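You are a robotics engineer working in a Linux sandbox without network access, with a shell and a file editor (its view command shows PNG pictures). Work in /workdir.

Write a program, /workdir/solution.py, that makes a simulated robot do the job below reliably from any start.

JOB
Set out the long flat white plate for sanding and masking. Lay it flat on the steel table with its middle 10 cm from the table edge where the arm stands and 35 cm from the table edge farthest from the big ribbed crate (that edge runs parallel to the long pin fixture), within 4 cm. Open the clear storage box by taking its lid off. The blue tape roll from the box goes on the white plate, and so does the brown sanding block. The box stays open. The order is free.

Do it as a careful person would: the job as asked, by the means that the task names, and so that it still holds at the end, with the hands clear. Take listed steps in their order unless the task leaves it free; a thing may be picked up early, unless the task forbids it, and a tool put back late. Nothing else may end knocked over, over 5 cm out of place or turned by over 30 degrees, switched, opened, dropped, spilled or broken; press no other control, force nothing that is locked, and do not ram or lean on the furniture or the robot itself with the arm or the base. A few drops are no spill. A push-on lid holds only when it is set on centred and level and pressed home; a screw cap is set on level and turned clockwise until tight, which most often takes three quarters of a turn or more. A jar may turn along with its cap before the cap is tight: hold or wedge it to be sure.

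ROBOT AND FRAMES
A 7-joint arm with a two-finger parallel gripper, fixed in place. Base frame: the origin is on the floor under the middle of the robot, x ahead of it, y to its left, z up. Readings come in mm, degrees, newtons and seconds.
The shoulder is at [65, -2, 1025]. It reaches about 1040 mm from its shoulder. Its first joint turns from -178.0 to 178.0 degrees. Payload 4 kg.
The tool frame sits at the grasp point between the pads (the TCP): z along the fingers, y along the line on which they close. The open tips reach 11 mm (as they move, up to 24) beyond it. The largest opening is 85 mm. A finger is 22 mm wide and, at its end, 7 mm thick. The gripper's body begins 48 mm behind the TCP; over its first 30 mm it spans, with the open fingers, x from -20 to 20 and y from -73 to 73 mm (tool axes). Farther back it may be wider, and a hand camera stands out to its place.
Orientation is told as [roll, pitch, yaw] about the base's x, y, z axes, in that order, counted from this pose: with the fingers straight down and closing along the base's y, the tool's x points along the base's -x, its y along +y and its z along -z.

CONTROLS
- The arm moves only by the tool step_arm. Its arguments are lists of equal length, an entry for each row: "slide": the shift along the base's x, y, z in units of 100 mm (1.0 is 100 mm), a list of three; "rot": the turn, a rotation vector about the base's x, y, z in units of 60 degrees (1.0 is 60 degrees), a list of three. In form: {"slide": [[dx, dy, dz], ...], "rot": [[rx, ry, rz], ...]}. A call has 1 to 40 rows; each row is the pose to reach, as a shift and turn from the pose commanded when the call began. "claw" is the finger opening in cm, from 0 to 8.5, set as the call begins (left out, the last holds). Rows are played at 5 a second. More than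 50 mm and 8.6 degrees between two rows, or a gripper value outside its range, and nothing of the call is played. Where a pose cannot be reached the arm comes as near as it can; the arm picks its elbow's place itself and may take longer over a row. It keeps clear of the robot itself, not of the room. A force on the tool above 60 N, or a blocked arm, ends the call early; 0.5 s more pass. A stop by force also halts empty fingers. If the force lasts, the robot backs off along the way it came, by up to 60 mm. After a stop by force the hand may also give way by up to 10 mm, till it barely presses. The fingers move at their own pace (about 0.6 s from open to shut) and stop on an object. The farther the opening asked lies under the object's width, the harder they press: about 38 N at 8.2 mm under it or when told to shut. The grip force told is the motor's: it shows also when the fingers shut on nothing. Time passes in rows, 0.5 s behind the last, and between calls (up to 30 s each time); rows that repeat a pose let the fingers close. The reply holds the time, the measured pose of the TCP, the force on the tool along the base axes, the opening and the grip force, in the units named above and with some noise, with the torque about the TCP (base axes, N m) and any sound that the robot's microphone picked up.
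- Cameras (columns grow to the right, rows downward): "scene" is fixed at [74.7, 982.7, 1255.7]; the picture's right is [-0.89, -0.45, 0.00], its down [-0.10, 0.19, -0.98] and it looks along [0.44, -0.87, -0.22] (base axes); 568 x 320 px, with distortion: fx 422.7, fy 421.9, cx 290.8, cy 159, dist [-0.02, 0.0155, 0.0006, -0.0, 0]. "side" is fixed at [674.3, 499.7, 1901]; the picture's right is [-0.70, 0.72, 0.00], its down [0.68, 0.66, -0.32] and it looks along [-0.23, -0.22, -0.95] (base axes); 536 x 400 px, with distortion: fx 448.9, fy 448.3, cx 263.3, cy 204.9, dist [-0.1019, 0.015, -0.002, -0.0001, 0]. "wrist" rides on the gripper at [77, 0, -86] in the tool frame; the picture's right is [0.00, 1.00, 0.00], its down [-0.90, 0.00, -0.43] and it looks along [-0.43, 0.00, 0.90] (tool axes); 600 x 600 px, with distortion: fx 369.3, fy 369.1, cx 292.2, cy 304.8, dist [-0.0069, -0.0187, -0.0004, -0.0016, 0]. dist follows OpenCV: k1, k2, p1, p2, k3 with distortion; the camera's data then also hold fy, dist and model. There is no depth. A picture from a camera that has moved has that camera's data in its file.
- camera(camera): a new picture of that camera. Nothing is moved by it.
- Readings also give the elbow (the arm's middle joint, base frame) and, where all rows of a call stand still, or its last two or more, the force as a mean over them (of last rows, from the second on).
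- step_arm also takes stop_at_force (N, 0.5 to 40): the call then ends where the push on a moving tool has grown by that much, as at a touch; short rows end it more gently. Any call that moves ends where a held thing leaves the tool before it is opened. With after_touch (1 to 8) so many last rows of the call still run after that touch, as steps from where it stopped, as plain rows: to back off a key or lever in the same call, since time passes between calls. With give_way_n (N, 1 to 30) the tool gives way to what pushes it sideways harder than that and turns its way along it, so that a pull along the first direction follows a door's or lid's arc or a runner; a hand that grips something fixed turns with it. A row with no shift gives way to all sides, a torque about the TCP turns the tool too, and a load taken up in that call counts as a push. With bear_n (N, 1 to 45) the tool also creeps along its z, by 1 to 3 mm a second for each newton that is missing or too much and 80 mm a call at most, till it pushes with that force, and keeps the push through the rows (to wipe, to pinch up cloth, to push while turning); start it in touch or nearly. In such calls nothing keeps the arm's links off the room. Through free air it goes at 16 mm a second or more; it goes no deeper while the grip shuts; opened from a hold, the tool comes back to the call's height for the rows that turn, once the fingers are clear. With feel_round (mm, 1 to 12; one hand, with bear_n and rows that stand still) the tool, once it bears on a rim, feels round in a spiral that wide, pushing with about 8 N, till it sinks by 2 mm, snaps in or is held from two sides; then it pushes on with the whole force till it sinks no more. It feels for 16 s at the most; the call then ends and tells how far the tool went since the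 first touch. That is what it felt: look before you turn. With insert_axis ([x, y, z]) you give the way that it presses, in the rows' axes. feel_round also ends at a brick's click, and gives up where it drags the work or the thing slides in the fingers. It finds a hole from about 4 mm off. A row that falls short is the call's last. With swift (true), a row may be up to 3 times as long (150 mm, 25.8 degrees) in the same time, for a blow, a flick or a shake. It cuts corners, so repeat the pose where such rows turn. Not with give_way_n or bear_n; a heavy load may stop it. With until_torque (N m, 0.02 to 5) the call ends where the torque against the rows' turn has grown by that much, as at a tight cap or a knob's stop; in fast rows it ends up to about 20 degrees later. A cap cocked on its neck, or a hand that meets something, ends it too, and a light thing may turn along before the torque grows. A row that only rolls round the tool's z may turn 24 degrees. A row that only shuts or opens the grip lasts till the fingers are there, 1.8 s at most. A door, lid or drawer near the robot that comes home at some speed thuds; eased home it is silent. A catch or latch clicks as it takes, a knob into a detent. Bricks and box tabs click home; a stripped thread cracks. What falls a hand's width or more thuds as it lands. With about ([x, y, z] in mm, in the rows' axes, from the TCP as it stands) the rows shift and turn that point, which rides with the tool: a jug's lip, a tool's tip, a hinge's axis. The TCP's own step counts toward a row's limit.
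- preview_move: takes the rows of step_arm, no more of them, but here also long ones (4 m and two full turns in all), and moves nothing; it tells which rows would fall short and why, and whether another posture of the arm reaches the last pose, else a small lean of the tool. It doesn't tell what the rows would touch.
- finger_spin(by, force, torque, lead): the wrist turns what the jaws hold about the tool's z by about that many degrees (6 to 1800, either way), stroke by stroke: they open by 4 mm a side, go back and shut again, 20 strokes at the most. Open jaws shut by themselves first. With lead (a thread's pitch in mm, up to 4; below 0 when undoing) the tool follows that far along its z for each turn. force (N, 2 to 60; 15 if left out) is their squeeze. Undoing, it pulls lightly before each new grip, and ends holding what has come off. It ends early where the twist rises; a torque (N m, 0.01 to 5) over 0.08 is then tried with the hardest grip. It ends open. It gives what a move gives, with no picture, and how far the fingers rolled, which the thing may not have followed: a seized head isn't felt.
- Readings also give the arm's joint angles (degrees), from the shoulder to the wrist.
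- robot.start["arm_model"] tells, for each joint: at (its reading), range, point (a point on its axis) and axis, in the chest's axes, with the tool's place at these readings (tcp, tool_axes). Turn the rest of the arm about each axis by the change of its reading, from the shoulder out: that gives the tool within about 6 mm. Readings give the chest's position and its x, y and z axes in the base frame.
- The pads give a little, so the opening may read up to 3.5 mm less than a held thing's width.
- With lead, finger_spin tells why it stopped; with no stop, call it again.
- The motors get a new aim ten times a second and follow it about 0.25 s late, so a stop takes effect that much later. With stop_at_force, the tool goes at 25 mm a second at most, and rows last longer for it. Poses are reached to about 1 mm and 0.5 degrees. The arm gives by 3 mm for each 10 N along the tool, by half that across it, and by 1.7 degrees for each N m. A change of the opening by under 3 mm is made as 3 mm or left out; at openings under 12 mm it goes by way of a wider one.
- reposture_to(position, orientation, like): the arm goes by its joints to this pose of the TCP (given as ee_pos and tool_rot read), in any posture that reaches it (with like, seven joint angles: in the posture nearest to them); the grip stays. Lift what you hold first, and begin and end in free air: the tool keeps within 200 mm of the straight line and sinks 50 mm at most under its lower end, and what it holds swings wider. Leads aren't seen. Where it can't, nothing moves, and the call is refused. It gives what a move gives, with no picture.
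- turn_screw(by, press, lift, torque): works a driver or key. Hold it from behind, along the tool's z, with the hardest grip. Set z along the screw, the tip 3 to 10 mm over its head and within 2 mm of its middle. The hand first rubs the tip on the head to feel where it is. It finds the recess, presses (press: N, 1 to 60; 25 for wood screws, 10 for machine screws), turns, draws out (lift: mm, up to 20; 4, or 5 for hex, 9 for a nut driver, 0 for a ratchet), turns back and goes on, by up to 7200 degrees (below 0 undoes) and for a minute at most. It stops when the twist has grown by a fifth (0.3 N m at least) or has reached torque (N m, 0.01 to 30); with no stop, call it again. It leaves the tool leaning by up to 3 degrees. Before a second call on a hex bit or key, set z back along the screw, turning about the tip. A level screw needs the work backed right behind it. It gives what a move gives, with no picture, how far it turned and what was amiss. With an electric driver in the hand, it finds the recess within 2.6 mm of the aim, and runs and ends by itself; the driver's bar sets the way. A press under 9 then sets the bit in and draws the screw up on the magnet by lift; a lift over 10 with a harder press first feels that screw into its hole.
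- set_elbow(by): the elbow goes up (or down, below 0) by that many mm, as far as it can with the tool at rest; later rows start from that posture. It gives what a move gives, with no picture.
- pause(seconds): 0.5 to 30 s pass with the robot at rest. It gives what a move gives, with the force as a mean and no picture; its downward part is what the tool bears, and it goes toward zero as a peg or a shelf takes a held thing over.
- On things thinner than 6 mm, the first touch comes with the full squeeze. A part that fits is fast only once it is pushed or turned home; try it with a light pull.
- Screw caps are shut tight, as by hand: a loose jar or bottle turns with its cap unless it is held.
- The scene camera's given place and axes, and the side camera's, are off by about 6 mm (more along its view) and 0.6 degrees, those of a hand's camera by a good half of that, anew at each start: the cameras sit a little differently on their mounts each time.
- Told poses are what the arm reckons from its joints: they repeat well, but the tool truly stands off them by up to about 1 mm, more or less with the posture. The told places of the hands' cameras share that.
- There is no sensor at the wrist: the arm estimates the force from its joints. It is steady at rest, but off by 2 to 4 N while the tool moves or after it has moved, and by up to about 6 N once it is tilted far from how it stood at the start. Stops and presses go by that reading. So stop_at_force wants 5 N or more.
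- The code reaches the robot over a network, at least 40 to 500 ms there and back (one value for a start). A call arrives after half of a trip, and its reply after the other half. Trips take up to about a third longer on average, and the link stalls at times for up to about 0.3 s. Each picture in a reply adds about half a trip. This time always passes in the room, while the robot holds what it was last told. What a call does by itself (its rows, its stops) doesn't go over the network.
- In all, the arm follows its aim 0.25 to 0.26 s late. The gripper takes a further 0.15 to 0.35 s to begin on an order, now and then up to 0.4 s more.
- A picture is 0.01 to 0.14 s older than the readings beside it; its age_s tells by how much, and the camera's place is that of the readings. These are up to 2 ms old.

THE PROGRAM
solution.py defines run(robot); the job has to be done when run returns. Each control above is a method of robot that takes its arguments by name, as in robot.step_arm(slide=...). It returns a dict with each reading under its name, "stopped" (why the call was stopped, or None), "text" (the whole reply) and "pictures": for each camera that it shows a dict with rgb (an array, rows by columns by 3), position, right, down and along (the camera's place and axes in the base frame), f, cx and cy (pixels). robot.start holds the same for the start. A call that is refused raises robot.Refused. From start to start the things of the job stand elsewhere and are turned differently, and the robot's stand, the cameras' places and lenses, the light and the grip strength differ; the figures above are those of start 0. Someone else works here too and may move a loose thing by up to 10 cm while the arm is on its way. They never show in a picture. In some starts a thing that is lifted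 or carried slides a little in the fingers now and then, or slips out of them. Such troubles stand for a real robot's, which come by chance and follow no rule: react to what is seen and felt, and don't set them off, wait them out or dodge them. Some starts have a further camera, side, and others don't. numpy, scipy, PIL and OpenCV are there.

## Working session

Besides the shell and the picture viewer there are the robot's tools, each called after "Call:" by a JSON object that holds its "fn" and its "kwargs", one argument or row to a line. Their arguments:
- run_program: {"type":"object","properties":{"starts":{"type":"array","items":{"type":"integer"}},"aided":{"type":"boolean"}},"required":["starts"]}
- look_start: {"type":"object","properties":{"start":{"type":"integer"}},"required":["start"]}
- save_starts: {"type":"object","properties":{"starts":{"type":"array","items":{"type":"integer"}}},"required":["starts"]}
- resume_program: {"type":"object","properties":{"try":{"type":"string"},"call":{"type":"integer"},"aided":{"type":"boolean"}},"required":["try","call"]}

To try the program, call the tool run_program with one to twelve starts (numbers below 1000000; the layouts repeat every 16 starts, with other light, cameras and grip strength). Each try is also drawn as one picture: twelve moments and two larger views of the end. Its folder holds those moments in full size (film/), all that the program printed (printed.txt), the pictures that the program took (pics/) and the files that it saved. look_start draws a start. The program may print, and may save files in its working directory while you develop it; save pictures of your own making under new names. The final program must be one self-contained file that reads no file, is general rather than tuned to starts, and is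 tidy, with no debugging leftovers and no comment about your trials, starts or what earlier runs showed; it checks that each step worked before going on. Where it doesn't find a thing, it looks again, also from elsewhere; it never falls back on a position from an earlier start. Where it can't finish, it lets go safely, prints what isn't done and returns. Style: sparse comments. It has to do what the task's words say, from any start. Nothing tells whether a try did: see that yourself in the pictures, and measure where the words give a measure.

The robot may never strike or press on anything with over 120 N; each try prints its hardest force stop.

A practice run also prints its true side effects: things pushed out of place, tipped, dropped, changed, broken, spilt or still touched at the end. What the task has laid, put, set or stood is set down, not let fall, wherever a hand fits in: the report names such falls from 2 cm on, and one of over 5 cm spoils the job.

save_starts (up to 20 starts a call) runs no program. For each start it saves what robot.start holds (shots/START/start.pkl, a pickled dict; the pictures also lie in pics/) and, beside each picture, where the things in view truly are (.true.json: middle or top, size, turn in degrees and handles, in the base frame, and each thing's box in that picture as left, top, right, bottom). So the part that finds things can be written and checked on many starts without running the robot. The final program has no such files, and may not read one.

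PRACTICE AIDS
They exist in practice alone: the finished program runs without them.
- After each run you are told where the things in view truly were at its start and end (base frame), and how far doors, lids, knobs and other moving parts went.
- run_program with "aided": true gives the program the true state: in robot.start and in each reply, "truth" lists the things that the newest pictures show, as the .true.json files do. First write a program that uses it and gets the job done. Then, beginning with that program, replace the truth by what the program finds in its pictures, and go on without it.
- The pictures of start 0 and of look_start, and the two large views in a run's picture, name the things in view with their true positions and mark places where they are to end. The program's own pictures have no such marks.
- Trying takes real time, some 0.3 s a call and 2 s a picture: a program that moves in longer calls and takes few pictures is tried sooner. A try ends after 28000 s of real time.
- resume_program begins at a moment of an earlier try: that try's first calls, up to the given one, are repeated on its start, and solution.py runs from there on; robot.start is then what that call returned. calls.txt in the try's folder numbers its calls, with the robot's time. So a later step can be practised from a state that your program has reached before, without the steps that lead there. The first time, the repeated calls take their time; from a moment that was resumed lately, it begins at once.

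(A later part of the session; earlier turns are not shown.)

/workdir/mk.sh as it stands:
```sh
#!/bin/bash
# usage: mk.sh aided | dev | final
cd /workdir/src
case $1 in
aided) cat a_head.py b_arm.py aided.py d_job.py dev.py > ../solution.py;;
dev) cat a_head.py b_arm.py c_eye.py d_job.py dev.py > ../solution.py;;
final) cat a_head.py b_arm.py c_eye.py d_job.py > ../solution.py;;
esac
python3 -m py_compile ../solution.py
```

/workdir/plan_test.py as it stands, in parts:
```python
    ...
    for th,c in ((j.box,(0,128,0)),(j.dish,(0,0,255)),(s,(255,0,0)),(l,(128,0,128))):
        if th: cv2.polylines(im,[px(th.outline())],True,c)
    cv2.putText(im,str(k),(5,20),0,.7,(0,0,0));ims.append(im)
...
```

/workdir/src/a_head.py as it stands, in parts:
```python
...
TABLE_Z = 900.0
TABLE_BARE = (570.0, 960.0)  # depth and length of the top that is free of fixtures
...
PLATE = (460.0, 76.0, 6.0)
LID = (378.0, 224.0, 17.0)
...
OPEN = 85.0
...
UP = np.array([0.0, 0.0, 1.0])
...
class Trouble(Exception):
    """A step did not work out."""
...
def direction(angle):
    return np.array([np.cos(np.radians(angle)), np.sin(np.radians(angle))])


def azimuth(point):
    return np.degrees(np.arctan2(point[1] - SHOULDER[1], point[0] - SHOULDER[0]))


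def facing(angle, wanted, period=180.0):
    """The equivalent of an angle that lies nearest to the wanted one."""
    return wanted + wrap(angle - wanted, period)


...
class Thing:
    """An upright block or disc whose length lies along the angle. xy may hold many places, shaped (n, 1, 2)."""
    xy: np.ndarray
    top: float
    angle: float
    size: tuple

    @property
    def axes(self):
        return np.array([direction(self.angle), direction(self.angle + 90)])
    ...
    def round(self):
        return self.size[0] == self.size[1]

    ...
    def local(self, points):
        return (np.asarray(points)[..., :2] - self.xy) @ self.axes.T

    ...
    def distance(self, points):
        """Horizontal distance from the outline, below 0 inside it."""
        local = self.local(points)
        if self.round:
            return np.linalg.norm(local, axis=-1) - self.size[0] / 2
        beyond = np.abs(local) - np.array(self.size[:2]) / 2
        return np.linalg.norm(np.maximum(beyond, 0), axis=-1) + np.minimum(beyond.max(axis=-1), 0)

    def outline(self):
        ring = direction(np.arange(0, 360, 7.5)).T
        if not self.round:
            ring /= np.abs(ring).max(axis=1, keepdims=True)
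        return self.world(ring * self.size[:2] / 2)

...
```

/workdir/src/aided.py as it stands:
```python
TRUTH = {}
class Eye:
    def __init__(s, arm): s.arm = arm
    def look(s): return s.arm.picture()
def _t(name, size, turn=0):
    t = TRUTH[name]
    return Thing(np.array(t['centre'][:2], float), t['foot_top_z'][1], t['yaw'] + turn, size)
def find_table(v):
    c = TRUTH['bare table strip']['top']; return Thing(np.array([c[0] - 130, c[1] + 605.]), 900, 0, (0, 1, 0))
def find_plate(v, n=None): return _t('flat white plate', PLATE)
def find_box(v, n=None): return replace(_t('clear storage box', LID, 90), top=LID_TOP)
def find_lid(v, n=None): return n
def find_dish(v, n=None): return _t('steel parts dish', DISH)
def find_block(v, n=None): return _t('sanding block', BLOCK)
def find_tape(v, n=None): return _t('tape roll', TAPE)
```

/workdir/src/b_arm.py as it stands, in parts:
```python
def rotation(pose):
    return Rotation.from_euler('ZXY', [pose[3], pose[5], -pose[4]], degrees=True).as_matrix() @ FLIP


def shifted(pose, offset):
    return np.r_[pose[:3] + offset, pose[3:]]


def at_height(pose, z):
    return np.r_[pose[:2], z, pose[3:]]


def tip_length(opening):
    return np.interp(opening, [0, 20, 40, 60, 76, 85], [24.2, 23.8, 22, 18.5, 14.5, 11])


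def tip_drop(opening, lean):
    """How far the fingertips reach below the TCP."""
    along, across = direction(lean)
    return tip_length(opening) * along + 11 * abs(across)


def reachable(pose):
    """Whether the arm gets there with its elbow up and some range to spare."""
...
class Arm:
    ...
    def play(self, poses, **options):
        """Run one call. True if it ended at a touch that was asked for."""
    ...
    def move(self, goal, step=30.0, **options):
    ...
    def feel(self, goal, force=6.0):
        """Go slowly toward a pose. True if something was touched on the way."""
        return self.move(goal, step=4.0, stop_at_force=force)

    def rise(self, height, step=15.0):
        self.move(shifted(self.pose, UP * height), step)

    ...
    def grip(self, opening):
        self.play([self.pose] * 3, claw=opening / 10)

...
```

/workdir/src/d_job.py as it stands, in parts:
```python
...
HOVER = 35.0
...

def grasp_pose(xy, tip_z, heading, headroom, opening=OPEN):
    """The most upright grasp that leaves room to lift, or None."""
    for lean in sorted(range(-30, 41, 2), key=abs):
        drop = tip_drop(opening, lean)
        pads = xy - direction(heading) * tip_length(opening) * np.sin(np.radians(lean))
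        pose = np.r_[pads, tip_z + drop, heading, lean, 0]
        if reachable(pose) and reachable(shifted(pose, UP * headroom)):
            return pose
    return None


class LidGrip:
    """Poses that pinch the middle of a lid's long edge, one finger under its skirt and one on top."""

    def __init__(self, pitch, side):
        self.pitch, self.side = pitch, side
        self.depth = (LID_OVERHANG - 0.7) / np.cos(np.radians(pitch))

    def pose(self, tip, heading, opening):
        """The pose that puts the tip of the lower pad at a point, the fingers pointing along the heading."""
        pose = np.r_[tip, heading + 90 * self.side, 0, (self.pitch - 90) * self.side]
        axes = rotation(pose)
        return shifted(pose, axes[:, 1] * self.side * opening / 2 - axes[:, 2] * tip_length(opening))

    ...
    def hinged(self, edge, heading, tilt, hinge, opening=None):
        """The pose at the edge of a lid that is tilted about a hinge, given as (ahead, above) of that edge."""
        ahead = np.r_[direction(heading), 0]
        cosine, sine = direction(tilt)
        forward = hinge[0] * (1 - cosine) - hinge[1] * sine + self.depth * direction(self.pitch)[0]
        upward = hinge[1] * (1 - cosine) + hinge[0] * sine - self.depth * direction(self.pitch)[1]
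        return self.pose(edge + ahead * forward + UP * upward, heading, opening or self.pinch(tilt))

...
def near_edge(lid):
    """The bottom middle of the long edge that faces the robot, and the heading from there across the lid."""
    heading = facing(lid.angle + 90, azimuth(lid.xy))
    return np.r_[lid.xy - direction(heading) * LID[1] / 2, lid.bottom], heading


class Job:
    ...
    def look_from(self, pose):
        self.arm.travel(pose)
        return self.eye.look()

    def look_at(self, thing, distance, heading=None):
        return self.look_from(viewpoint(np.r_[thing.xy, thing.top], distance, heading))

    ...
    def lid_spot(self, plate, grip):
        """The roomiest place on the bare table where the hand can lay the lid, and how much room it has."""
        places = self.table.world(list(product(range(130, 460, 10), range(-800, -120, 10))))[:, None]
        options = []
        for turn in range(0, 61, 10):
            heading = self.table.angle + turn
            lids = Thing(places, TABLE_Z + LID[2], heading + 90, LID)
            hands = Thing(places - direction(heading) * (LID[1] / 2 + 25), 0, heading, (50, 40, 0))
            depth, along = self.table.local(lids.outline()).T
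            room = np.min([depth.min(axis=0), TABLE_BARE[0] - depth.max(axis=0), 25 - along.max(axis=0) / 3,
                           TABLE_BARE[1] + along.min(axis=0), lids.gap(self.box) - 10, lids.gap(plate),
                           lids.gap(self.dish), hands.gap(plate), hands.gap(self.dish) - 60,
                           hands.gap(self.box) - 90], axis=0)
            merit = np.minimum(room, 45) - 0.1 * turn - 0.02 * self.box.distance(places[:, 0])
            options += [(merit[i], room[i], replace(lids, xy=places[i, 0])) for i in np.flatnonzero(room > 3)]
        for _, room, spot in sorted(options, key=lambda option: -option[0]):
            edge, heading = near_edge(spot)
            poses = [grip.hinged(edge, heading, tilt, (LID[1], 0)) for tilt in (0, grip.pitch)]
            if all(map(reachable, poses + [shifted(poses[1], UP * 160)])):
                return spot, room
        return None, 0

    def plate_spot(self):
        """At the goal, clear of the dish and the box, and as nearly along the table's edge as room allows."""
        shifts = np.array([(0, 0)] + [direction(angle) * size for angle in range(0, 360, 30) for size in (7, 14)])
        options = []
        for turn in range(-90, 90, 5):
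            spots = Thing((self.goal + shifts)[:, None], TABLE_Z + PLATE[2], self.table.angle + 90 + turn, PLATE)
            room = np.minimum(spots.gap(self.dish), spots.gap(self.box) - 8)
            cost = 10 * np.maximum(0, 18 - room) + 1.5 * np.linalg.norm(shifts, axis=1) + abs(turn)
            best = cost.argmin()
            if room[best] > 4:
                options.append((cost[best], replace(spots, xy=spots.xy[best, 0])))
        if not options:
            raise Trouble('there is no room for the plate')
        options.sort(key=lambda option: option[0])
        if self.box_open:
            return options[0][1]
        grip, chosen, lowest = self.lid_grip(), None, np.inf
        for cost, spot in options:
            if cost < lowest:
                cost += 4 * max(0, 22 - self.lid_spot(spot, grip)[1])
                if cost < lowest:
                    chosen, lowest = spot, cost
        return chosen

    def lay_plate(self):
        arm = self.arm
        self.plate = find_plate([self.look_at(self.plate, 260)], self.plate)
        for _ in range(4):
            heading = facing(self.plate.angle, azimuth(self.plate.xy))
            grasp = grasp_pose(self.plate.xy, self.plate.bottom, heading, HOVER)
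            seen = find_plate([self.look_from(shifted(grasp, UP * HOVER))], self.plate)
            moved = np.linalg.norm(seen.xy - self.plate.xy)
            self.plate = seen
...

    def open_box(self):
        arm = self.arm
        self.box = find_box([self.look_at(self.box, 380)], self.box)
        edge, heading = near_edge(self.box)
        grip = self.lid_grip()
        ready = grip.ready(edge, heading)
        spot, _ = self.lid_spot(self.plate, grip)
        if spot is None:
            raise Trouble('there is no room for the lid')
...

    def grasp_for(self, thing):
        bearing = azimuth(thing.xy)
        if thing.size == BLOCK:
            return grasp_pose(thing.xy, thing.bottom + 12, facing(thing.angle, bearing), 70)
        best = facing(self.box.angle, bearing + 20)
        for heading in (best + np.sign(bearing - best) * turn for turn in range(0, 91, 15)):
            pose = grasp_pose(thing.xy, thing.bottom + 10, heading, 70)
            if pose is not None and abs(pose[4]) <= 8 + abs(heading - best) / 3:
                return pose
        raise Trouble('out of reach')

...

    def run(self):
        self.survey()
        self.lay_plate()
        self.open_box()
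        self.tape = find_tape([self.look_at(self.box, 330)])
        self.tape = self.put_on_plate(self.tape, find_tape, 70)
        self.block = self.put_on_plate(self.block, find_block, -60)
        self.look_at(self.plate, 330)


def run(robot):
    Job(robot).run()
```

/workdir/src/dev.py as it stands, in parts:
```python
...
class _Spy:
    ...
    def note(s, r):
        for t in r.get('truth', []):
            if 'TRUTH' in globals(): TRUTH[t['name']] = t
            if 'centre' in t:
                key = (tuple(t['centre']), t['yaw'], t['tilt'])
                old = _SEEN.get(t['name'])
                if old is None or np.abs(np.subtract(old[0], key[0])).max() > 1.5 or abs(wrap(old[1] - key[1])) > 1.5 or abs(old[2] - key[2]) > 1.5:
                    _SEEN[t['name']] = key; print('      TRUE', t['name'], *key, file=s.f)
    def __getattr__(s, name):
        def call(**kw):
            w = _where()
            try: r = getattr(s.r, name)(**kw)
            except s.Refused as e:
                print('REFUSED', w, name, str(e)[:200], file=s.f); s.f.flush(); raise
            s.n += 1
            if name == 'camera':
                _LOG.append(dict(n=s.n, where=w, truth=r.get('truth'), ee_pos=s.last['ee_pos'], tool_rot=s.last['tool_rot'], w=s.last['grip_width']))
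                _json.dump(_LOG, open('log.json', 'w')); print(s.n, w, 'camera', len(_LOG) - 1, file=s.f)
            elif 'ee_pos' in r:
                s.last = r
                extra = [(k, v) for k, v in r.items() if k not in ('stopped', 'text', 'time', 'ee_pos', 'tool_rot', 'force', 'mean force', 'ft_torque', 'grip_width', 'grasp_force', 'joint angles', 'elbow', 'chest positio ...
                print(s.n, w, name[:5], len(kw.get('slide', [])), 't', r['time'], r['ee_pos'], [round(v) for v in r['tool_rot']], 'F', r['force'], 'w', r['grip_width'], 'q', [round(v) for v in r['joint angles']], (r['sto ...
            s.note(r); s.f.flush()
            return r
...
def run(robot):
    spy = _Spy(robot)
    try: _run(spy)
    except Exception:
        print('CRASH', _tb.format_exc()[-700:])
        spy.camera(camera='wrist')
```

View /workdir/runs/010_start0/film.png

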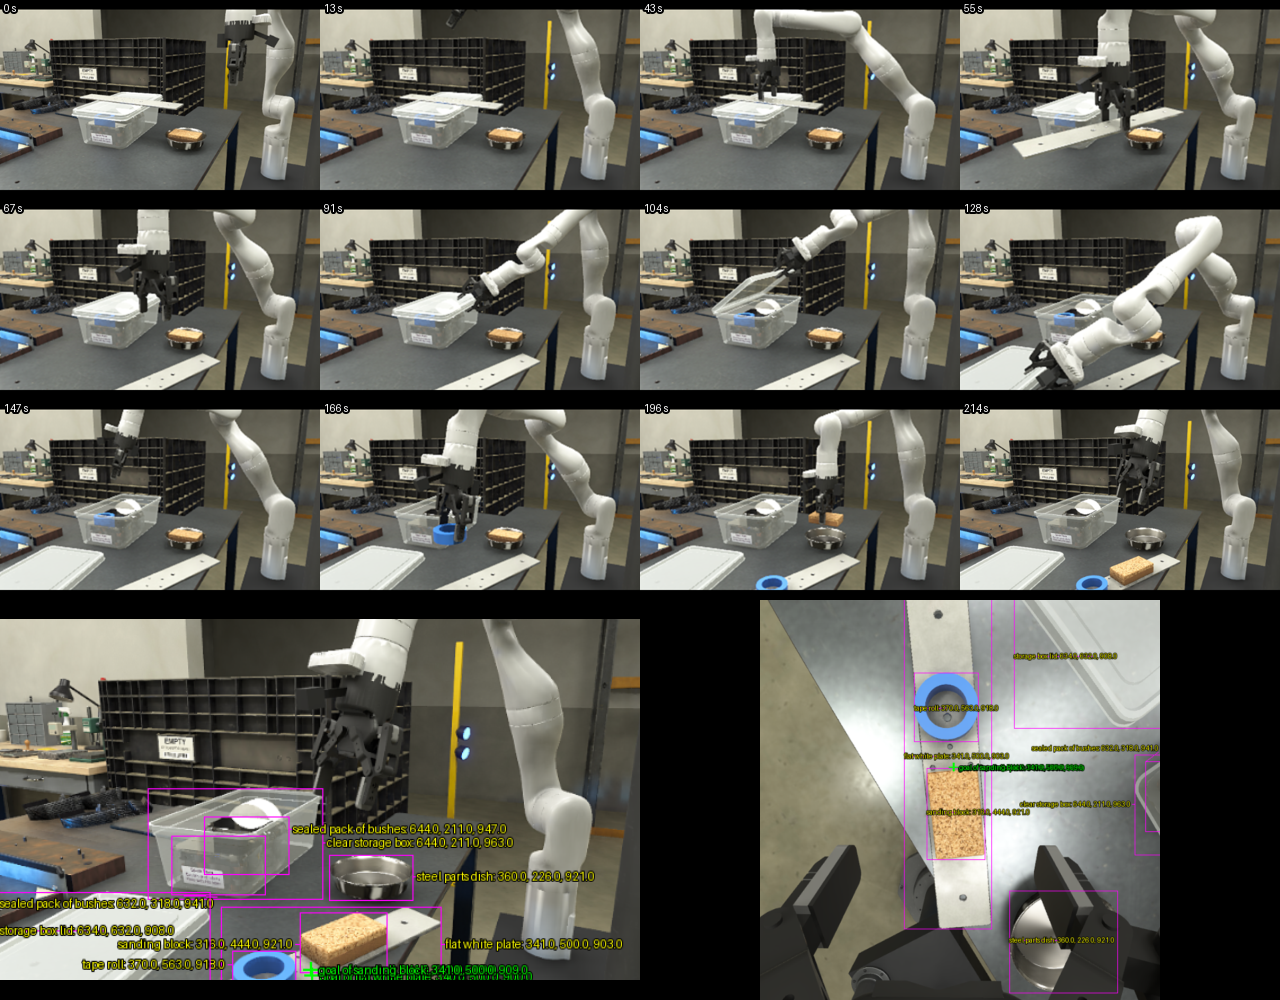

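```bash
cd /workdir/src && python3 - <<'E'
s=open('a_head.py').read()
a=s.index("    def outline(self):")
s=s[:a]+'''    def extent(self, axis):
        return np.abs(self.axes @ axis) @ self.size[:2] / 2

    def gap(self, other):
        """The least horizontal room between this block and another thing."""
        if other.round:
            return self.distance(other.xy) - other.size[0] / 2
        return np.max([np.abs((self.xy - other.xy) @ axis) - self.extent(axis) - other.extent(axis)
                       for axis in (*self.axes, *other.axes)], axis=0)


'''
s=s.replace(" xy may hold many places, shaped (n, 1, 2)."," xy may hold many places at once.")
open('a_head.py','w').write(s)
s=open('d_job.py').read()
s=s.replace("range(-800, -120, 10))))[:, None]","range(-800, -120, 10))))")
s=s.replace('''            depth, along = self.table.local(lids.outline()).T
            room = np.min([depth.min(axis=0), TABLE_BARE[0] - depth.max(axis=0), 25 - along.max(axis=0) / 3,
                           TABLE_BARE[1] + along.min(axis=0), lids.gap(self.box) - 10, lids.gap(plate),
''','''            depth, along = self.table.local(places).T
            deep, long = map(lids.extent, self.table.axes)
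            room = np.min([depth - deep, TABLE_BARE[0] - depth - deep, 25 - (along + long) / 3,
                           TABLE_BARE[1] + along - long, lids.gap(self.box) - 10, lids.gap(plate),
''')
s=s.replace("self.box.distance(places[:, 0])","self.box.distance(places)").replace("xy=places[i, 0]","xy=places[i]")
s=s.replace("Thing((self.goal + shifts)[:, None],","Thing(self.goal + shifts,").replace("spots.xy[best, 0]","spots.xy[best]")
a=s.index("def grasp_pose"); b=s.index("class LidGrip")
s=s[:a]+'''def over(xy, z, heading, lean):
    """The pose with the TCP at a height and the fingertips above a point."""
    return np.r_[xy - direction(heading) * 11 * np.sin(np.radians(lean)), z, heading, lean, 0]


def least_lean(stops):
    """The lean nearest to upright at which every (xy, z, heading) is within reach, or None."""
    for lean in sorted(range(-30, 41, 2), key=abs):
        if all(reachable(over(*stop, lean)) for stop in stops):
            return lean
    return None


'''+s[b:]
a=s.index("    def lay_plate"); b=s.index("    def open_box")
s=s[:a]+'''    def plate_grasp(self, spot):
        """The poses that take the plate by its middle and that lay it on a spot."""
        here = facing(self.plate.angle, azimuth(self.plate.xy))
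        there = facing(spot.angle, azimuth(spot.xy) + 20)
        high = max(self.plate.bottom, self.dish.top) + 15 + HOVER
        lean = least_lean([(self.plate.xy, high, here), (spot.xy, high, there), (spot.xy, TABLE_Z, there)])
        if lean is None:
            raise Trouble('the plate is out of reach')
        drop = tip_drop(OPEN, lean)
        return over(self.plate.xy, self.plate.bottom + drop, here, lean), over(spot.xy, TABLE_Z + drop, there, lean)

    def lay_plate(self):
        arm = self.arm
        spot = self.plate_spot()
        self.plate = find_plate([self.look_at(self.plate, 260)], self.plate)
        for _ in range(4):
            grasp, _ = self.plate_grasp(spot)
            seen = find_plate([self.look_from(shifted(grasp, UP * HOVER))], self.plate)
            moved = np.linalg.norm(seen.xy - self.plate.xy)
            self.plate = seen
            if moved < 6:
                break
        grasp, down = self.plate_grasp(spot)
        arm.move(shifted(grasp, UP * 14))
        arm.feel(shifted(grasp, UP * -8))
        if arm.pose[2] > grasp[2] + 3.5:
            raise Trouble('a finger landed on the plate')
        arm.rise(tip_drop(PLATE[1], grasp[4]) - tip_drop(OPEN, grasp[4]) - 0.3)
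        arm.grip(0)
        if abs(arm.opening - PLATE[1]) > 4:
            raise Trouble('the plate is not between the fingers')
        find_plate([self.eye.look()], self.plate)
        arm.rise(25, step=8)
        arm.move(at_height(down, arm.pose[2]), step=25)
        arm.move(shifted(down, UP * 22), step=20)
        find_plate([self.eye.look()], spot)
        if not arm.feel(shifted(down, UP * -6)):
            raise Trouble('the plate did not meet the table')
        arm.grip(OPEN)
        arm.rise(40)
        self.plate = find_plate([self.look_at(spot, 330)], spot)

'''+s[b:]
a=s.index("    def grasp_for"); b=s.index("    def run(self)")
s=s[:a]+'''    def grasp_for(self, thing, xy):
        """The poses that take the tape or the block and that set it on the plate at xy."""
        bearing = azimuth(thing.xy)
        if thing.round:
            best, there = facing(self.box.angle, bearing + 20), azimuth(xy)
            headings = [best + np.sign(bearing - best) * turn for turn in range(0, 91, 15)]
        else:
            best, there = facing(thing.angle, bearing), facing(self.plate.angle, azimuth(xy) + 20)
            headings = [best]
        high = thing.bottom + 95
        for here in headings:
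            lean = least_lean([(thing.xy, high, here), (xy, high, there), (xy, self.plate.top, there)])
            if lean is not None and (here == headings[-1] or abs(lean) <= 8 + abs(here - best) / 3):
                height = tip_drop(OPEN, lean) + thing.size[2] * 0.4
                return over(thing.xy, thing.bottom + height, here, lean), over(xy, self.plate.top + height, there, lean)
        raise Trouble('out of reach')

    def put_on_plate(self, thing, find, along):
        arm = self.arm
        xy = self.plate.xy + direction(facing(self.plate.angle, 90)) * along
        thing = find([self.look_at(thing, 260)], thing)
        for _ in range(4):
            grasp, _ = self.grasp_for(thing, xy)
            seen = find([self.look_from(shifted(grasp, UP * 60))], thing)
            moved = np.linalg.norm(seen.xy - thing.xy)
            thing = seen
            if moved < 6:
                break
        grasp, down = self.grasp_for(thing, xy)
        arm.move(shifted(grasp, UP * 30))
        if arm.feel(grasp):
            raise Trouble('a finger landed on something')
        arm.grip(0)
        if abs(arm.opening - thing.size[1]) > 6:
            raise Trouble('nothing between the fingers')
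        find([self.eye.look()], thing)
        arm.rise(70)
        arm.move(at_height(down, arm.pose[2]))
        arm.move(shifted(down, UP * 20), step=20)
        find([self.eye.look()], thing)
        arm.feel(shifted(down, UP * -8))
        arm.grip(OPEN)
        arm.rise(50)
        return replace(thing, xy=xy, top=self.plate.top + thing.size[2], angle=down[3])

'''+s[b:]
open('d_job.py','w').write(s)
s=open('dev.py').read()
s=s.replace("            if 'centre' in t:","            if 'centre' in t and t['name'] != 'sealed pack of bushes':")
s=s.replace("'pictures', \"joints","'pictures', 'stopped in row', \"joints").replace("(r['stopped'] or '')[:70], extra or ''","('TOUCH' if 'as much as' in (r['stopped'] or '') else (r['stopped'] or '')[:90]), str([e for e in extra if 'stopped' not in e[0]] or '')[:200]")
s=s.replace("print('CRASH', _tb.format_exc()[-700:])","print('CRASH', _tb.format_exc().strip().split('\\n')[-1], [(f.name, f.lineno) for f in _tb.extract_tb(_sys.exc_info()[2])][2:])")
open('dev.py','w').write(s)
E
cd ..; ./mk.sh aided; sed -i 's/th.outline()/th.world((lambda r:r if th.round else r\/np.abs(r).max(1,keepdims=True))(direction(np.arange(0,360,7.5)).T)*th.size[:2]\/2)/' plan_test.py; python3 plan_test.py
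```

```text
0 plate [0. 0.] 65 gap 21 164 lid 36 (array([620., 630.]), 100) room 17 0.3
1 plate [0. 0.] 120 gap 26 27 lid 36 (array([560., 670.]), 110) room 30 0.4
2 plate [-7. 12.] 125 gap 14 22 lid 36 (array([520., 700.]), 110) room 20 0.9
3 plate [0. 0.] 90 gap 97 177 lid 36 (array([610., 620.]), 100) room 46 0.1
4 plate [0. 0.] 90 gap 170 133 lid 36 (array([650., 510.]), 90) room 48 0.1
5 plate [0. 0.] 90 gap 95 101 lid 36 (array([670., 580.]), 100) room 46 0.1
6 plate [0. 0.] 90 gap 55 133 lid 36 (array([630., 570.]), 90) room 46 0.1
7 plate [0. 0.] 90 gap 95 80 lid 36 (array([610., 630.]), 100) room 45 0.1
8 plate [0. 0.] 90 gap 164 133 lid 36 (array([700., 510.]), 90) room 45 0.1
9 plate [0. 0.] 90 gap 20 133 lid 36 (array([580., 690.]), 110) room 25 0.2
10 plate [0. 0.] 90 gap 102 201 lid 36 (array([670., 570.]), 100) room 47 0.1
11 plate [0. 0.] 90 gap 98 184 lid 36 (array([650., 530.]), 90) room 48 0.1
12 plate [0. 0.] 90 gap 60 133 lid 36 (array([590., 670.]), 110) room 42 0.1
13 plate [0. 0.] 90 gap 36 133 lid 36 (array([590., 630.]), 100) room 44 0.1
14 plate [0. 0.] 90 gap 128 133 lid 36 (array([650., 500.]), 90) room 48 0.1
15 plate [0. 0.] 65 gap 28 170 lid 36 (array([630., 620.]), 100) room 25 0.1
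```

Call:
{"fn": "run_program", "kwargs": {
  "starts": [1,2,3,4,5,6,7,8],
  "aided": true
}}

```text
start 1: the program ran to its end; ended at 215 s after 115 calls; force stops 0; side effects: none; picture: runs/011_start1/film.png
truly, at the start (base frame, mm): flat white plate middle [620.0, 232.0, 1038.0], turned 180.0 degrees; bare table strip top [370.0, 295.0, 900.0], turned 180.0 degrees; clear storage box middle [642.0, 237.0, 963.0], turned -174.0 degrees; tape roll middle [651.0, 345.0, 990.0], turned 180.0 degrees; sanding block middle [360.0, 252.0, 933.0], turned 180.0 degrees
truly, at the end (base frame, mm): flat white plate middle [340.0, 550.0, 903.0], turned -60.0 degrees; bare table strip top [370.0, 295.0, 900.0], turned 180.0 degrees; clear storage box middle [643.0, 237.0, 963.0], turned -174.0 degrees; tape roll middle [305.0, 611.0, 918.0], turned -178.0 degrees; sanding block middle [370.0, 498.0, 921.0], turned -60.0 degrees; steel parts dish middle [360.0, 252.0, 921.0], turned 180.0 degrees; storage box lid middle [575.0, 675.0, 908.0], turned -160.0 degrees; sealed pack of bushes middle [632.0, 344.0, 941.0], turned -174.0 degrees

start 2: the program crashed; ended at 110 s after 57 calls; force stops 0; side effects: clear box/cap is still touched; picture: runs/011_start2/film.png
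truly, at the start (base frame, mm): flat white plate middle [620.0, 282.0, 1038.0], turned 180.0 degrees; bare table strip top [370.0, 295.0, 900.0], turned 180.0 degrees; clear storage box middle [642.0, 287.0, 963.0], turned -174.0 degrees; tape roll middle [651.0, 395.0, 990.0], turned 180.0 degrees; sanding block middle [360.0, 302.0, 933.0], turned 180.0 degrees; steel parts dish middle [360.0, 302.0, 921.0], turned 180.0 degrees; storage box lid middle [642.0, 287.0, 1026.0], turned -174.0 degrees; label roll middle [676.0, 206.0, 960.0], turned -174.0 degrees; sealed pack of bushes middle [642.0, 287.0, 947.0], turned -174.0 degrees
truly, at the end (base frame, mm): flat white plate middle [333.0, 562.0, 903.0], turned -55.0 degrees; bare table strip top [370.0, 295.0, 900.0], turned 180.0 degrees; clear storage box middle [646.0, 288.0, 963.0], turned -173.0 degrees; tape roll middle [654.0, 396.0, 990.0], turned -179.0 degrees; sanding block middle [360.0, 302.0, 933.0], turned 180.0 degrees; storage box lid middle [546.0, 708.0, 995.0], turned -160.0 degrees; sealed pack of bushes middle [634.0, 395.0, 941.0], turned -173.0 degrees; air hose middle [626.0, 890.0, 791.0]; steel parts dish middle [360.0, 302.0, 921.0], turned 180.0 degrees; sealed pack of bushes middle [647.0, 288.0, 947.0], turned -173.0 degrees
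CRASH KeyError: 'yaw' [('run', 540), ('open_box', 479), ('move', 208), ('play', 189), ('call', 586), ('note', 568)]
Traceback (most recent call last):
  File "solution.py", line 592, in run
    try: _run(spy)
         ~~~~^^^^^
  File "solution.py", line 548, in run
    Job(robot).run()
    ~~~~~~~~~~~~~~^^
  File "solution.py", line 540, in run
    self.open_box()
    ~~~~~~~~~~~~~^^
  File "solution.py", line 479, in open_box
    arm.move(shifted(down, UP * 25), step=20)
    ~~~~~~~~^^^^^^^^^^^^^^^^^^^^^^^^^^^^^^^^^
  File "solution.py", line 208, in move
    if self.play(poses[first:first + 30], **options):
       ~~~~~~~~~^^^^^^^^^^^^^^^^^^^^^^^^^^^^^^^^^^^^
  File "solution.py", line 189, in play
    self.reading = self.robot.step_arm(**self.rows(poses), **options)
                   ~~~~~~~~~~~~~~~~~~~^^^^^^^^^^^^^^^^^^^^^^^^^^^^^^^
  File "solution.py", line 586, in call
    s.note(r); s.f.flush()
    ~~~~~~^^^
  File "solution.py", line 568, in note
    key = (tuple(t['centre']), t['yaw'], t['tilt'])
                               ~^^^^^^^
KeyError: 'yaw'

During handling of the above exception, another exception occurred:

Traceback (most recent call last):
  File "solution.py", line 595, in run
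    spy.camera(camera='wrist')
    ~~~~~~~~~~^^^^^^^^^^^^^^^^
  File "solution.py", line 586, in call
    s.note(r); s.f.flush()
    ~~~~~~^^^
  File "solution.py", line 568, in note
    key = (tuple(t['centre']), t['yaw'], t['tilt'])
                               ~^^^^^^^
KeyError: 'yaw'

start 3: the program ran to its end; ended at 235 s after 116 calls; force stops 0; side effects: none; picture: runs/011_start3/film.png
truly, at the start (base frame, mm): flat white plate middle [664.0, 180.0, 1038.0], turned 180.0 degrees; bare table strip top [370.0, 345.0, 900.0], turned 180.0 degrees; clear storage box middle [686.0, 185.0, 963.0], turned -174.0 degrees; tape roll middle [695.0, 293.0, 990.0], turned 180.0 degrees; sanding block middle [404.0, 200.0, 933.0], turned 180.0 degrees; steel parts dish middle [404.0, 200.0, 921.0], turned 180.0 degrees; storage box lid middle [686.0, 185.0, 1026.0], turned -174.0 degrees; label roll middle [720.0, 104.0, 960.0], turned -174.0 degrees
truly, at the end (base frame, mm): flat white plate middle [339.0, 601.0, 903.0], turned -90.0 degrees; bare table strip top [370.0, 345.0, 900.0], turned 180.0 degrees; clear storage box middle [688.0, 185.0, 963.0], turned -174.0 degrees; tape roll middle [337.0, 672.0, 918.0], turned -180.0 degrees; sanding block middle [338.0, 542.0, 921.0], turned -90.0 degrees; storage box lid middle [624.0, 621.0, 908.0], turned -170.0 degrees; steel parts dish middle [404.0, 200.0, 921.0], turned -180.0 degrees

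start 4: the program ran to its end; ended at 38 s after 29 calls; force stops 0; side effects: none; picture: runs/011_start4/film.png
truly, at the start (base frame, mm): flat white plate middle [620.0, 55.0, 1038.0], turned 180.0 degrees; bare table strip top [370.0, 295.0, 900.0], turned 180.0 degrees; clear storage box middle [642.0, 60.0, 963.0], turned -174.0 degrees; tape roll middle [651.0, 168.0, 990.0], turned 180.0 degrees; sanding block middle [360.0, 75.0, 933.0], turned 180.0 degrees; steel parts dish middle [360.0, 75.0, 921.0], turned 180.0 degrees
truly, at the end (base frame, mm): flat white plate middle [620.0, 55.0, 1038.0], turned 180.0 degrees; bare table strip top [370.0, 295.0, 900.0], turned 180.0 degrees; clear storage box middle [642.0, 60.0, 963.0], turned -174.0 degrees; tape roll middle [651.0, 168.0, 990.0], turned 180.0 degrees; sanding block middle [360.0, 75.0, 933.0], turned 180.0 degrees; storage box lid middle [642.0, 60.0, 1026.0], turned -174.0 degrees; sealed pack of bushes middle [642.0, 60.0, 947.0], turned -174.0 degrees; label roll middle [676.0, -21.0, 961.0], turned -174.0 degrees; sealed pack of bushes middle [631.0, 167.0, 941.0], turned -174.0 degrees; steel parts dish middle [360.0, 75.0, 921.0], turned 180.0 degrees; hard rubber pad middle [997.0, 67.0, 905.0], turned 178.0 degrees
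CRASH <run_path>.Trouble: stopped in row 6: the held thing left the tool; the commanded pose is now the measured one [('run', 539), ('lay_plate', 443), ('rise', 217), ('move', 208), ('play', 194)]

start 5: the program ran to its end; ended at 226 s after 116 calls; force stops 0; side effects: none; picture: runs/011_start5/film.png
truly, at the start (base frame, mm): flat white plate middle [638.0, 130.0, 1038.0], turned 180.0 degrees; bare table strip top [420.0, 295.0, 900.0], turned 180.0 degrees; clear storage box middle [660.0, 135.0, 963.0], turned -174.0 degrees; tape roll middle [669.0, 243.0, 990.0], turned 180.0 degrees; sanding block middle [378.0, 150.0, 933.0], turned 180.0 degrees; steel parts dish middle [378.0, 150.0, 921.0], turned 180.0 degrees; storage box lid middle [660.0, 135.0, 1026.0], turned -174.0 degrees; sealed pack of bushes middle [660.0, 135.0, 947.0], turned -174.0 degrees; label roll middle [694.0, 54.0, 960.0], turned -174.0 degrees; sealed pack of bushes middle [649.0, 242.0, 941.0], turned -174.0 degrees
truly, at the end (base frame, mm): flat white plate middle [391.0, 550.0, 903.0], turned -90.0 degrees; bare table strip top [420.0, 295.0, 900.0], turned 180.0 degrees; clear storage box middle [664.0, 135.0, 963.0], turned -174.0 degrees; tape roll middle [392.0, 621.0, 918.0], turned 175.0 degrees; sanding block middle [391.0, 489.0, 921.0], turned -90.0 degrees; storage box lid middle [701.0, 584.0, 908.0], turned -170.0 degrees; steel parts dish middle [378.0, 150.0, 921.0], turned 180.0 degrees; sealed pack of bushes middle [652.0, 242.0, 941.0], turned -174.0 degrees

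start 6: the program ran to its end; ended at 206 s after 116 calls; force stops 0; side effects: none; picture: runs/011_start6/film.png
truly, at the start (base frame, mm): flat white plate middle [620.0, 120.0, 1038.0], turned 180.0 degrees; bare table strip top [370.0, 245.0, 900.0], turned 180.0 degrees; clear storage box middle [642.0, 125.0, 963.0], turned -174.0 degrees; tape roll middle [651.0, 233.0, 990.0], turned 180.0 degrees; sanding block middle [360.0, 140.0, 933.0], turned 180.0 degrees; steel parts dish middle [360.0, 140.0, 921.0], turned 180.0 degrees; storage box lid middle [642.0, 125.0, 1026.0], turned -174.0 degrees; sealed pack of bushes middle [631.0, 232.0, 941.0], turned -174.0 degrees; sealed pack of bushes middle [642.0, 125.0, 947.0], turned -174.0 degrees; label roll middle [676.0, 44.0, 960.0], turned -174.0 degrees
truly, at the end (base frame, mm): flat white plate middle [340.0, 499.0, 903.0], turned -90.0 degrees; bare table strip top [370.0, 245.0, 900.0], turned 180.0 degrees; clear storage box middle [646.0, 126.0, 963.0], turned -174.0 degrees; tape roll middle [340.0, 570.0, 918.0], turned 148.0 degrees; sanding block middle [341.0, 439.0, 921.0], turned -90.0 degrees; steel parts dish middle [360.0, 140.0, 921.0], turned 180.0 degrees; storage box lid middle [661.0, 570.0, 908.0], turned 180.0 degrees; sealed pack of bushes middle [634.0, 233.0, 941.0], turned -174.0 degrees

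start 7: the program ran to its end; ended at 197 s after 106 calls; force stops 0; side effects: none; picture: runs/011_start7/film.png
truly, at the start (base frame, mm): flat white plate middle [567.0, 180.0, 1038.0], turned 180.0 degrees; bare table strip top [370.0, 345.0, 900.0], turned 180.0 degrees; clear storage box middle [589.0, 185.0, 963.0], turned -174.0 degrees; tape roll middle [598.0, 293.0, 990.0], turned 180.0 degrees; sanding block middle [307.0, 200.0, 933.0], turned 180.0 degrees; storage box lid middle [589.0, 185.0, 1026.0], turned -174.0 degrees; steel parts dish middle [307.0, 200.0, 921.0], turned 180.0 degrees; label roll middle [623.0, 104.0, 960.0], turned -174.0 degrees; sealed pack of bushes middle [589.0, 185.0, 947.0], turned -174.0 degrees; sealed pack of bushes middle [578.0, 292.0, 941.0], turned -174.0 degrees
truly, at the end (base frame, mm): flat white plate middle [340.0, 601.0, 903.0], turned -90.0 degrees; bare table strip top [370.0, 345.0, 900.0], turned 180.0 degrees; clear storage box middle [590.0, 186.0, 963.0], turned -174.0 degrees; tape roll middle [340.0, 671.0, 918.0], turned 178.0 degrees; sanding block middle [329.0, 429.0, 921.0], turned -120.0 degrees; steel parts dish middle [307.0, 200.0, 921.0], turned 180.0 degrees; sealed pack of bushes middle [579.0, 293.0, 941.0], turned -174.0 degrees; storage box lid middle [626.0, 632.0, 908.0], turned -170.0 degrees; sealed pack of bushes middle [590.0, 186.0, 947.0], turned -174.0 degrees
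CRASH <run_path>.Trouble: stopped in row 15: the held thing left the tool; the commanded pose is now the measured one [('run', 543), ('put_on_plate', 529), ('move', 208), ('play', 194)]

start 8: the program ran to its end; ended at 194 s after 116 calls; force stops 0; side effects: none; picture: runs/011_start8/film.png
truly, at the start (base frame, mm): flat white plate middle [670.0, 61.0, 1038.0], turned 180.0 degrees; bare table strip top [420.0, 295.0, 900.0], turned 180.0 degrees; clear storage box middle [692.0, 66.0, 963.0], turned -174.0 degrees; tape roll middle [701.0, 174.0, 990.0], turned 180.0 degrees; sanding block middle [410.0, 81.0, 933.0], turned 180.0 degrees; steel parts dish middle [410.0, 81.0, 921.0], turned 180.0 degrees
truly, at the end (base frame, mm): flat white plate middle [391.0, 549.0, 903.0], turned -90.0 degrees; bare table strip top [420.0, 295.0, 900.0], turned 180.0 degrees; clear storage box middle [696.0, 66.0, 963.0], turned -174.0 degrees; tape roll middle [391.0, 619.0, 918.0], turned 175.0 degrees; sanding block middle [391.0, 488.0, 921.0], turned -90.0 degrees; storage box lid middle [725.0, 509.0, 908.0], turned 180.0 degrees
```

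```bash
cd /workdir; sed -i "s/if 'centre' in t and t/if 'yaw' in t and 'centre' in t and t/" src/dev.py; cat > tr.sh <<'E'
#!/bin/bash
# tr.sh run from to
awk -v a=$2 -v b=$3 '/^[0-9]/{n=$1} n>=a&&n<=b' /workdir/runs/$1/trace.txt | grep -v ' pause ' | sed -E 's/ q \[[^]]*\]//; s/step_ //; s/, /,/g' | cut -c1-200
E
chmod +x tr.sh; ./tr.sh 011_start4 22 30; echo; ./tr.sh 011_start7 99 110; echo; ./tr.sh 011_start5 49 63; echo;  ./tr.sh 011_start6 80 91
```

```text
22 lay_plate:434 1 t 30.3 [619.9,55.1,1060.1] [0,0,180] F [-0.7,0.6,1.3] w 85.1  
23 lay_plate:435 6 t 32.2 [620.1,55.1,1046.0] [0,0,180] F [-0.9,0.8,2.7] w 85.1 TOUCH 
24 lay_plate:438 1 t 33.0 [620.2,54.5,1049.0] [0,0,180] F [-1.7,0.6,0.3] w 85.1  
25 lay_plate:439 3 t 35.1 [620.3,53.6,1049.5] [0,0,180] F [0.3,-2.9,3.8] w 75.9  
27 lay_plate:442 camera 6
28 lay_plate:443 6 t 38.2 [620.8,54.9,1074.3] [0,0,180] F [-0.3,0.9,2.3] w 63.7 stopped in row 6: the held thing left the tool; the commanded pose is now the measured one 
29 run:595 camera 7

99 put_on_plate:521 2 t 185.0 [306.9,200.7,971.2] [0,0,-180] F [2.3,-0.9,-0.7] w 85.2  
100 put_on_plate:522 8 t 187.3 [306.9,200.1,940.1] [0,0,-180] F [1.3,-0.4,-0.1] w 85.2  
101 put_on_plate:524 3 t 189.5 [306.9,200.0,940.8] [0,0,-180] F [1.0,-0.5,0.5] w 62.0  
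103 put_on_plate:527 camera 21
104 put_on_plate:528 7 t 193.2 [307.1,200.1,1010.8] [0,0,-180] F [1.2,0.9,-0.6] w 62.0  
      TRUE sanding block (307.0,200.0,1004.0) 180.0 1
105 put_on_plate:529 19 t 197.0 [333.6,469.9,1010.7] [0,0,-109] F [-0.5,0.0,0.9] w 6.4 stopped in row 15: the held thing left the tool; the commanded pose is now the measured on [('heard','thud')]
      TRUE sanding block (329.0,429.0,921.0) -120.0 0
106 run:595 camera 22

49 open_box:465 camera 11
50 open_box:466 14 t 91.1 [558.6,123.5,1036.9] [54,0,-84] F [-3.4,-3.8,-0.8] w 50.4 TOUCH 
51 open_box:470 6 t 93.6 [553.0,123.2,1036.1] [55,0,-84] F [5.7,-5.4,-2.4] w 28.9  
      TRUE clear storage box (665.0,135.0,963.0) -174.0 0
      TRUE tape roll (673.0,244.0,990.0) -180.0 0
      TRUE storage box lid (665.0,135.0,1026.0) -174.0 0
      TRUE label roll (697.0,54.0,961.0) -174.0 90
52 open_box:471 30 t 100.4 [584.7,128.8,1160.1] [54,0,-84] F [-1.7,-4.1,-2.1] w 16.7  [('heard','pop')]
      TRUE storage box lid (685.0,137.0,1087.0) -175.0 36
53 open_box:474 7 t 102.6 [599.5,130.2,1199.7] [53,0,-84] F [-0.1,-3.5,0.8] w 16.7  
      TRUE storage box lid (697.0,139.0,1123.0) -174.0 38
55 open_box:475 camera 12
56 open_box:478 24 t 110.0 [597.9,567.3,1200.1] [54,0,-80] F [0.3,-3.4,-0.2] w 16.7  
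      TRUE storage box lid (696.0,583.0,1124.0) -170.0 38
57 open_box:479 9 t 112.6 [598.2,566.8,1070.1] [54,0,-80] F [-2.2,-4.1,0.5] w 16.7  
      TRUE storage box lid (696.0,582.0,994.0) -170.0 38
58 open_box:480 7 t 114.8 [597.1,567.7,1047.6] [55,0,-80] F [0.3,-4.8,3.1] w 16.7  
      TRUE storage box lid (697.0,584.0,974.0) -170.0 37
59 open_box:482 6 t 117.5 [609.3,568.1,1052.6] [53,0,-80] F [-1.5,-3.8,-0.1] w 45.2  
      TRUE storage box lid (704.0,584.0,970.0) -170.0 34
60 open_box:483 20 t 122.2 [577.8,564.4,944.4] [54,0,-80] F [-3.0,-3.9,1.6] w 45.2  
      TRUE storage box lid (701.0,584.0,908.0) -170.0 0
61 open_box:484 5 t 124.0 [578.0,564.2,936.9] [54,0,-80] F [-0.3,-3.0,0.9] w 45.2 TOUCH 
62 open_box:486 10 t 126.9 [549.0,559.1,938.0] [54,0,-80] F [1.7,-3.6,0.3] w 45.2  
63 open_box:487 3 t 128.3 [533.8,556.2,1018.7] [54,0,-80] F [0.8,-2.6,-0.1] w 45.2  

80 put_on_plate:522 8 t 146.6 [654.8,232.1,999.6] [0,8,-84] F [-0.7,2.0,-1.2] w 85.2  
81 put_on_plate:524 3 t 148.3 [654.7,232.1,999.9] [0,8,-84] F [-0.4,1.9,-0.8] w 75.7  
83 put_on_plate:527 camera 17
84 put_on_plate:528 7 t 151.7 [654.3,232.6,1069.8] [0,8,-84] F [0.8,1.0,-2.7] w 75.7  
      TRUE tape roll (654.0,235.0,1060.0) -180.0 0
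85 put_on_plate:529 18 t 156.0 [339.8,567.1,1069.2] [0,8,-116] F [0.3,0.3,-0.8] w 75.7  
      TRUE tape roll (341.0,569.0,1059.0) 148.0 0
86 put_on_plate:530 9 t 158.4 [339.5,567.1,948.5] [0,8,-116] F [-0.5,1.5,-0.8] w 75.7  
      TRUE tape roll (340.0,569.0,939.0) 148.0 0
88 put_on_plate:531 camera 18
89 put_on_plate:532 8 t 162.2 [339.2,568.2,928.2] [0,8,-116] F [-0.3,0.8,-0.4] w 75.7 TOUCH 
      TRUE tape roll (340.0,570.0,918.0) 148.0 0
90 put_on_plate:533 3 t 163.8 [339.2,568.3,928.2] [0,8,-116] F [-0.2,0.6,-0.8] w 85.2  
91 put_on_plate:534 6 t 165.7 [338.9,567.4,978.0] [0,8,-116] F [0.0,0.1,-0.2] w 85.2  
```

```bash
cd /workdir; cat > exp.py <<'E'
def run(robot):
    spy=_Spy(robot);arm=Arm(spy)
    grip=LidGrip(36,1)
    spot=Thing(np.array([670,580.]),917,100,LID)
    edge,heading=near_edge(spot);ahead=np.r_[direction(heading),0]
    def T():
        t=TRUTH['storage box lid'];tl=np.radians(t['tilt']);R=rotation(arm.pose);w=arm.opening;u=ahead;Z=UP
        e=np.array(t['centre'])+np.array([0,0,.3])-112*(u*np.cos(tl)-Z*np.sin(tl))-8.5*(u*np.sin(tl)+Z*np.cos(tl))
        tip=arm.pose[:3]+R[:,2]*tip_length(w)-R[:,1]*w/2
        print(t['centre'],t['tilt'],'overlap %.1f w %.1f'%((tip-e)@R[:,2],w),arm.reading['force'],arm.reading['ft_torque'],arm.pose.round(1))
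    spy.camera(camera='wrist');T()
    for ts in np.linspace(35,5,20).reshape(5,4):
        arm.play([grip.hinged(edge+ahead*8*(1-t/36),heading,t,(LID[1],0)) for t in ts]);T()
    arm.feel(shifted(arm.pose,UP*-18),5);T()
E
cat src/a_head.py src/b_arm.py src/aided.py src/d_job.py src/dev.py exp.py > solution.py
```

```text
(no output)
```

Call:
{"fn": "resume_program", "kwargs": {
  "try": "011_start5",
  "call": 58,
  "aided": true
}}

```text
start 5: the program crashed; ended at 123 s after 6 calls; force stops 0; side effects: none; picture: runs/012_start5/film.png
truly, at the start (base frame, mm): flat white plate middle [638.0, 130.0, 1038.0], turned 180.0 degrees; bare table strip top [420.0, 295.0, 900.0], turned 180.0 degrees; clear storage box middle [660.0, 135.0, 963.0], turned -174.0 degrees; tape roll middle [669.0, 243.0, 990.0], turned 180.0 degrees; sanding block middle [378.0, 150.0, 933.0], turned 180.0 degrees; steel parts dish middle [378.0, 150.0, 921.0], turned 180.0 degrees; storage box lid middle [660.0, 135.0, 1026.0], turned -174.0 degrees; sealed pack of bushes middle [660.0, 135.0, 947.0], turned -174.0 degrees; label roll middle [694.0, 54.0, 960.0], turned -174.0 degrees; sealed pack of bushes middle [649.0, 242.0, 941.0], turned -174.0 degrees
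truly, at the end (base frame, mm): flat white plate middle [391.0, 550.0, 903.0], turned -90.0 degrees; bare table strip top [420.0, 295.0, 900.0], turned 180.0 degrees; clear storage box middle [664.0, 135.0, 963.0], turned -174.0 degrees; tape roll middle [672.0, 244.0, 990.0], turned -180.0 degrees; sanding block middle [378.0, 150.0, 933.0], turned 180.0 degrees; storage box lid middle [700.0, 584.0, 908.0], turned -170.0 degrees; sealed pack of bushes middle [652.0, 242.0, 941.0], turned -174.0 degrees; sealed pack of bushes middle [664.0, 136.0, 947.0], turned -174.0 degrees
[697.0, 584.0, 973.0] 36 overlap 10.4 w 16.7 [0.3, -4.8, 3.1] [0.33, -0.23, 0.6] [ 5.9700e+02  5.6770e+02  1.0476e+03  1.0000e+02  2.0000e-01 -5.4900e+01]
[695.0, 582.0, 963.0] 30 overlap 8.9 w 17.7 [-1.0, -4.1, 4.4] [0.31, -0.23, 0.49] [ 5.8740e+02  5.6540e+02  1.0269e+03  9.9300e+01  3.0000e-01 -5.4300e+01]
[693.0, 582.0, 951.0] 23 overlap 6.8 w 18.4 [-0.7, -3.6, 3.0] [0.28, -0.23, 0.45] [ 5.7940e+02  5.6370e+02  1.0043e+03  1.0000e+02  2.0000e-01 -5.3700e+01]
[689.0, 582.0, 940.0] 17 overlap 5.2 w 19.2 [-2.2, -5.6, -0.1] [0.55, -0.54, 0.68] [ 5.712e+02  5.629e+02  9.831e+02  1.002e+02 -2.000e-01 -5.360e+01]
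[690.0, 582.0, 928.0] 10 overlap 2.1 w 19.2 [-0.8, -2.5, 1.8] [0.29, -0.32, 0.25] [568.1 561.6 960.1 100.1  -0.  -54.3]
Traceback (most recent call last):
  File "solution.py", line 608, in run
    arm.play([grip.hinged(edge+ahead*8*(1-t/36),heading,t,(LID[1],0)) for t in ts]);T()
    ~~~~~~~~^^^^^^^^^^^^^^^^^^^^^^^^^^^^^^^^^^^^^^^^^^^^^^^^^^^^^^^^^^^^^^^^^^^^^^^
  File "solution.py", line 194, in play
    raise Trouble(reason)
<run_path>.Trouble: stopped in row 4: the held thing left the tool; the commanded pose is now the measured one
```

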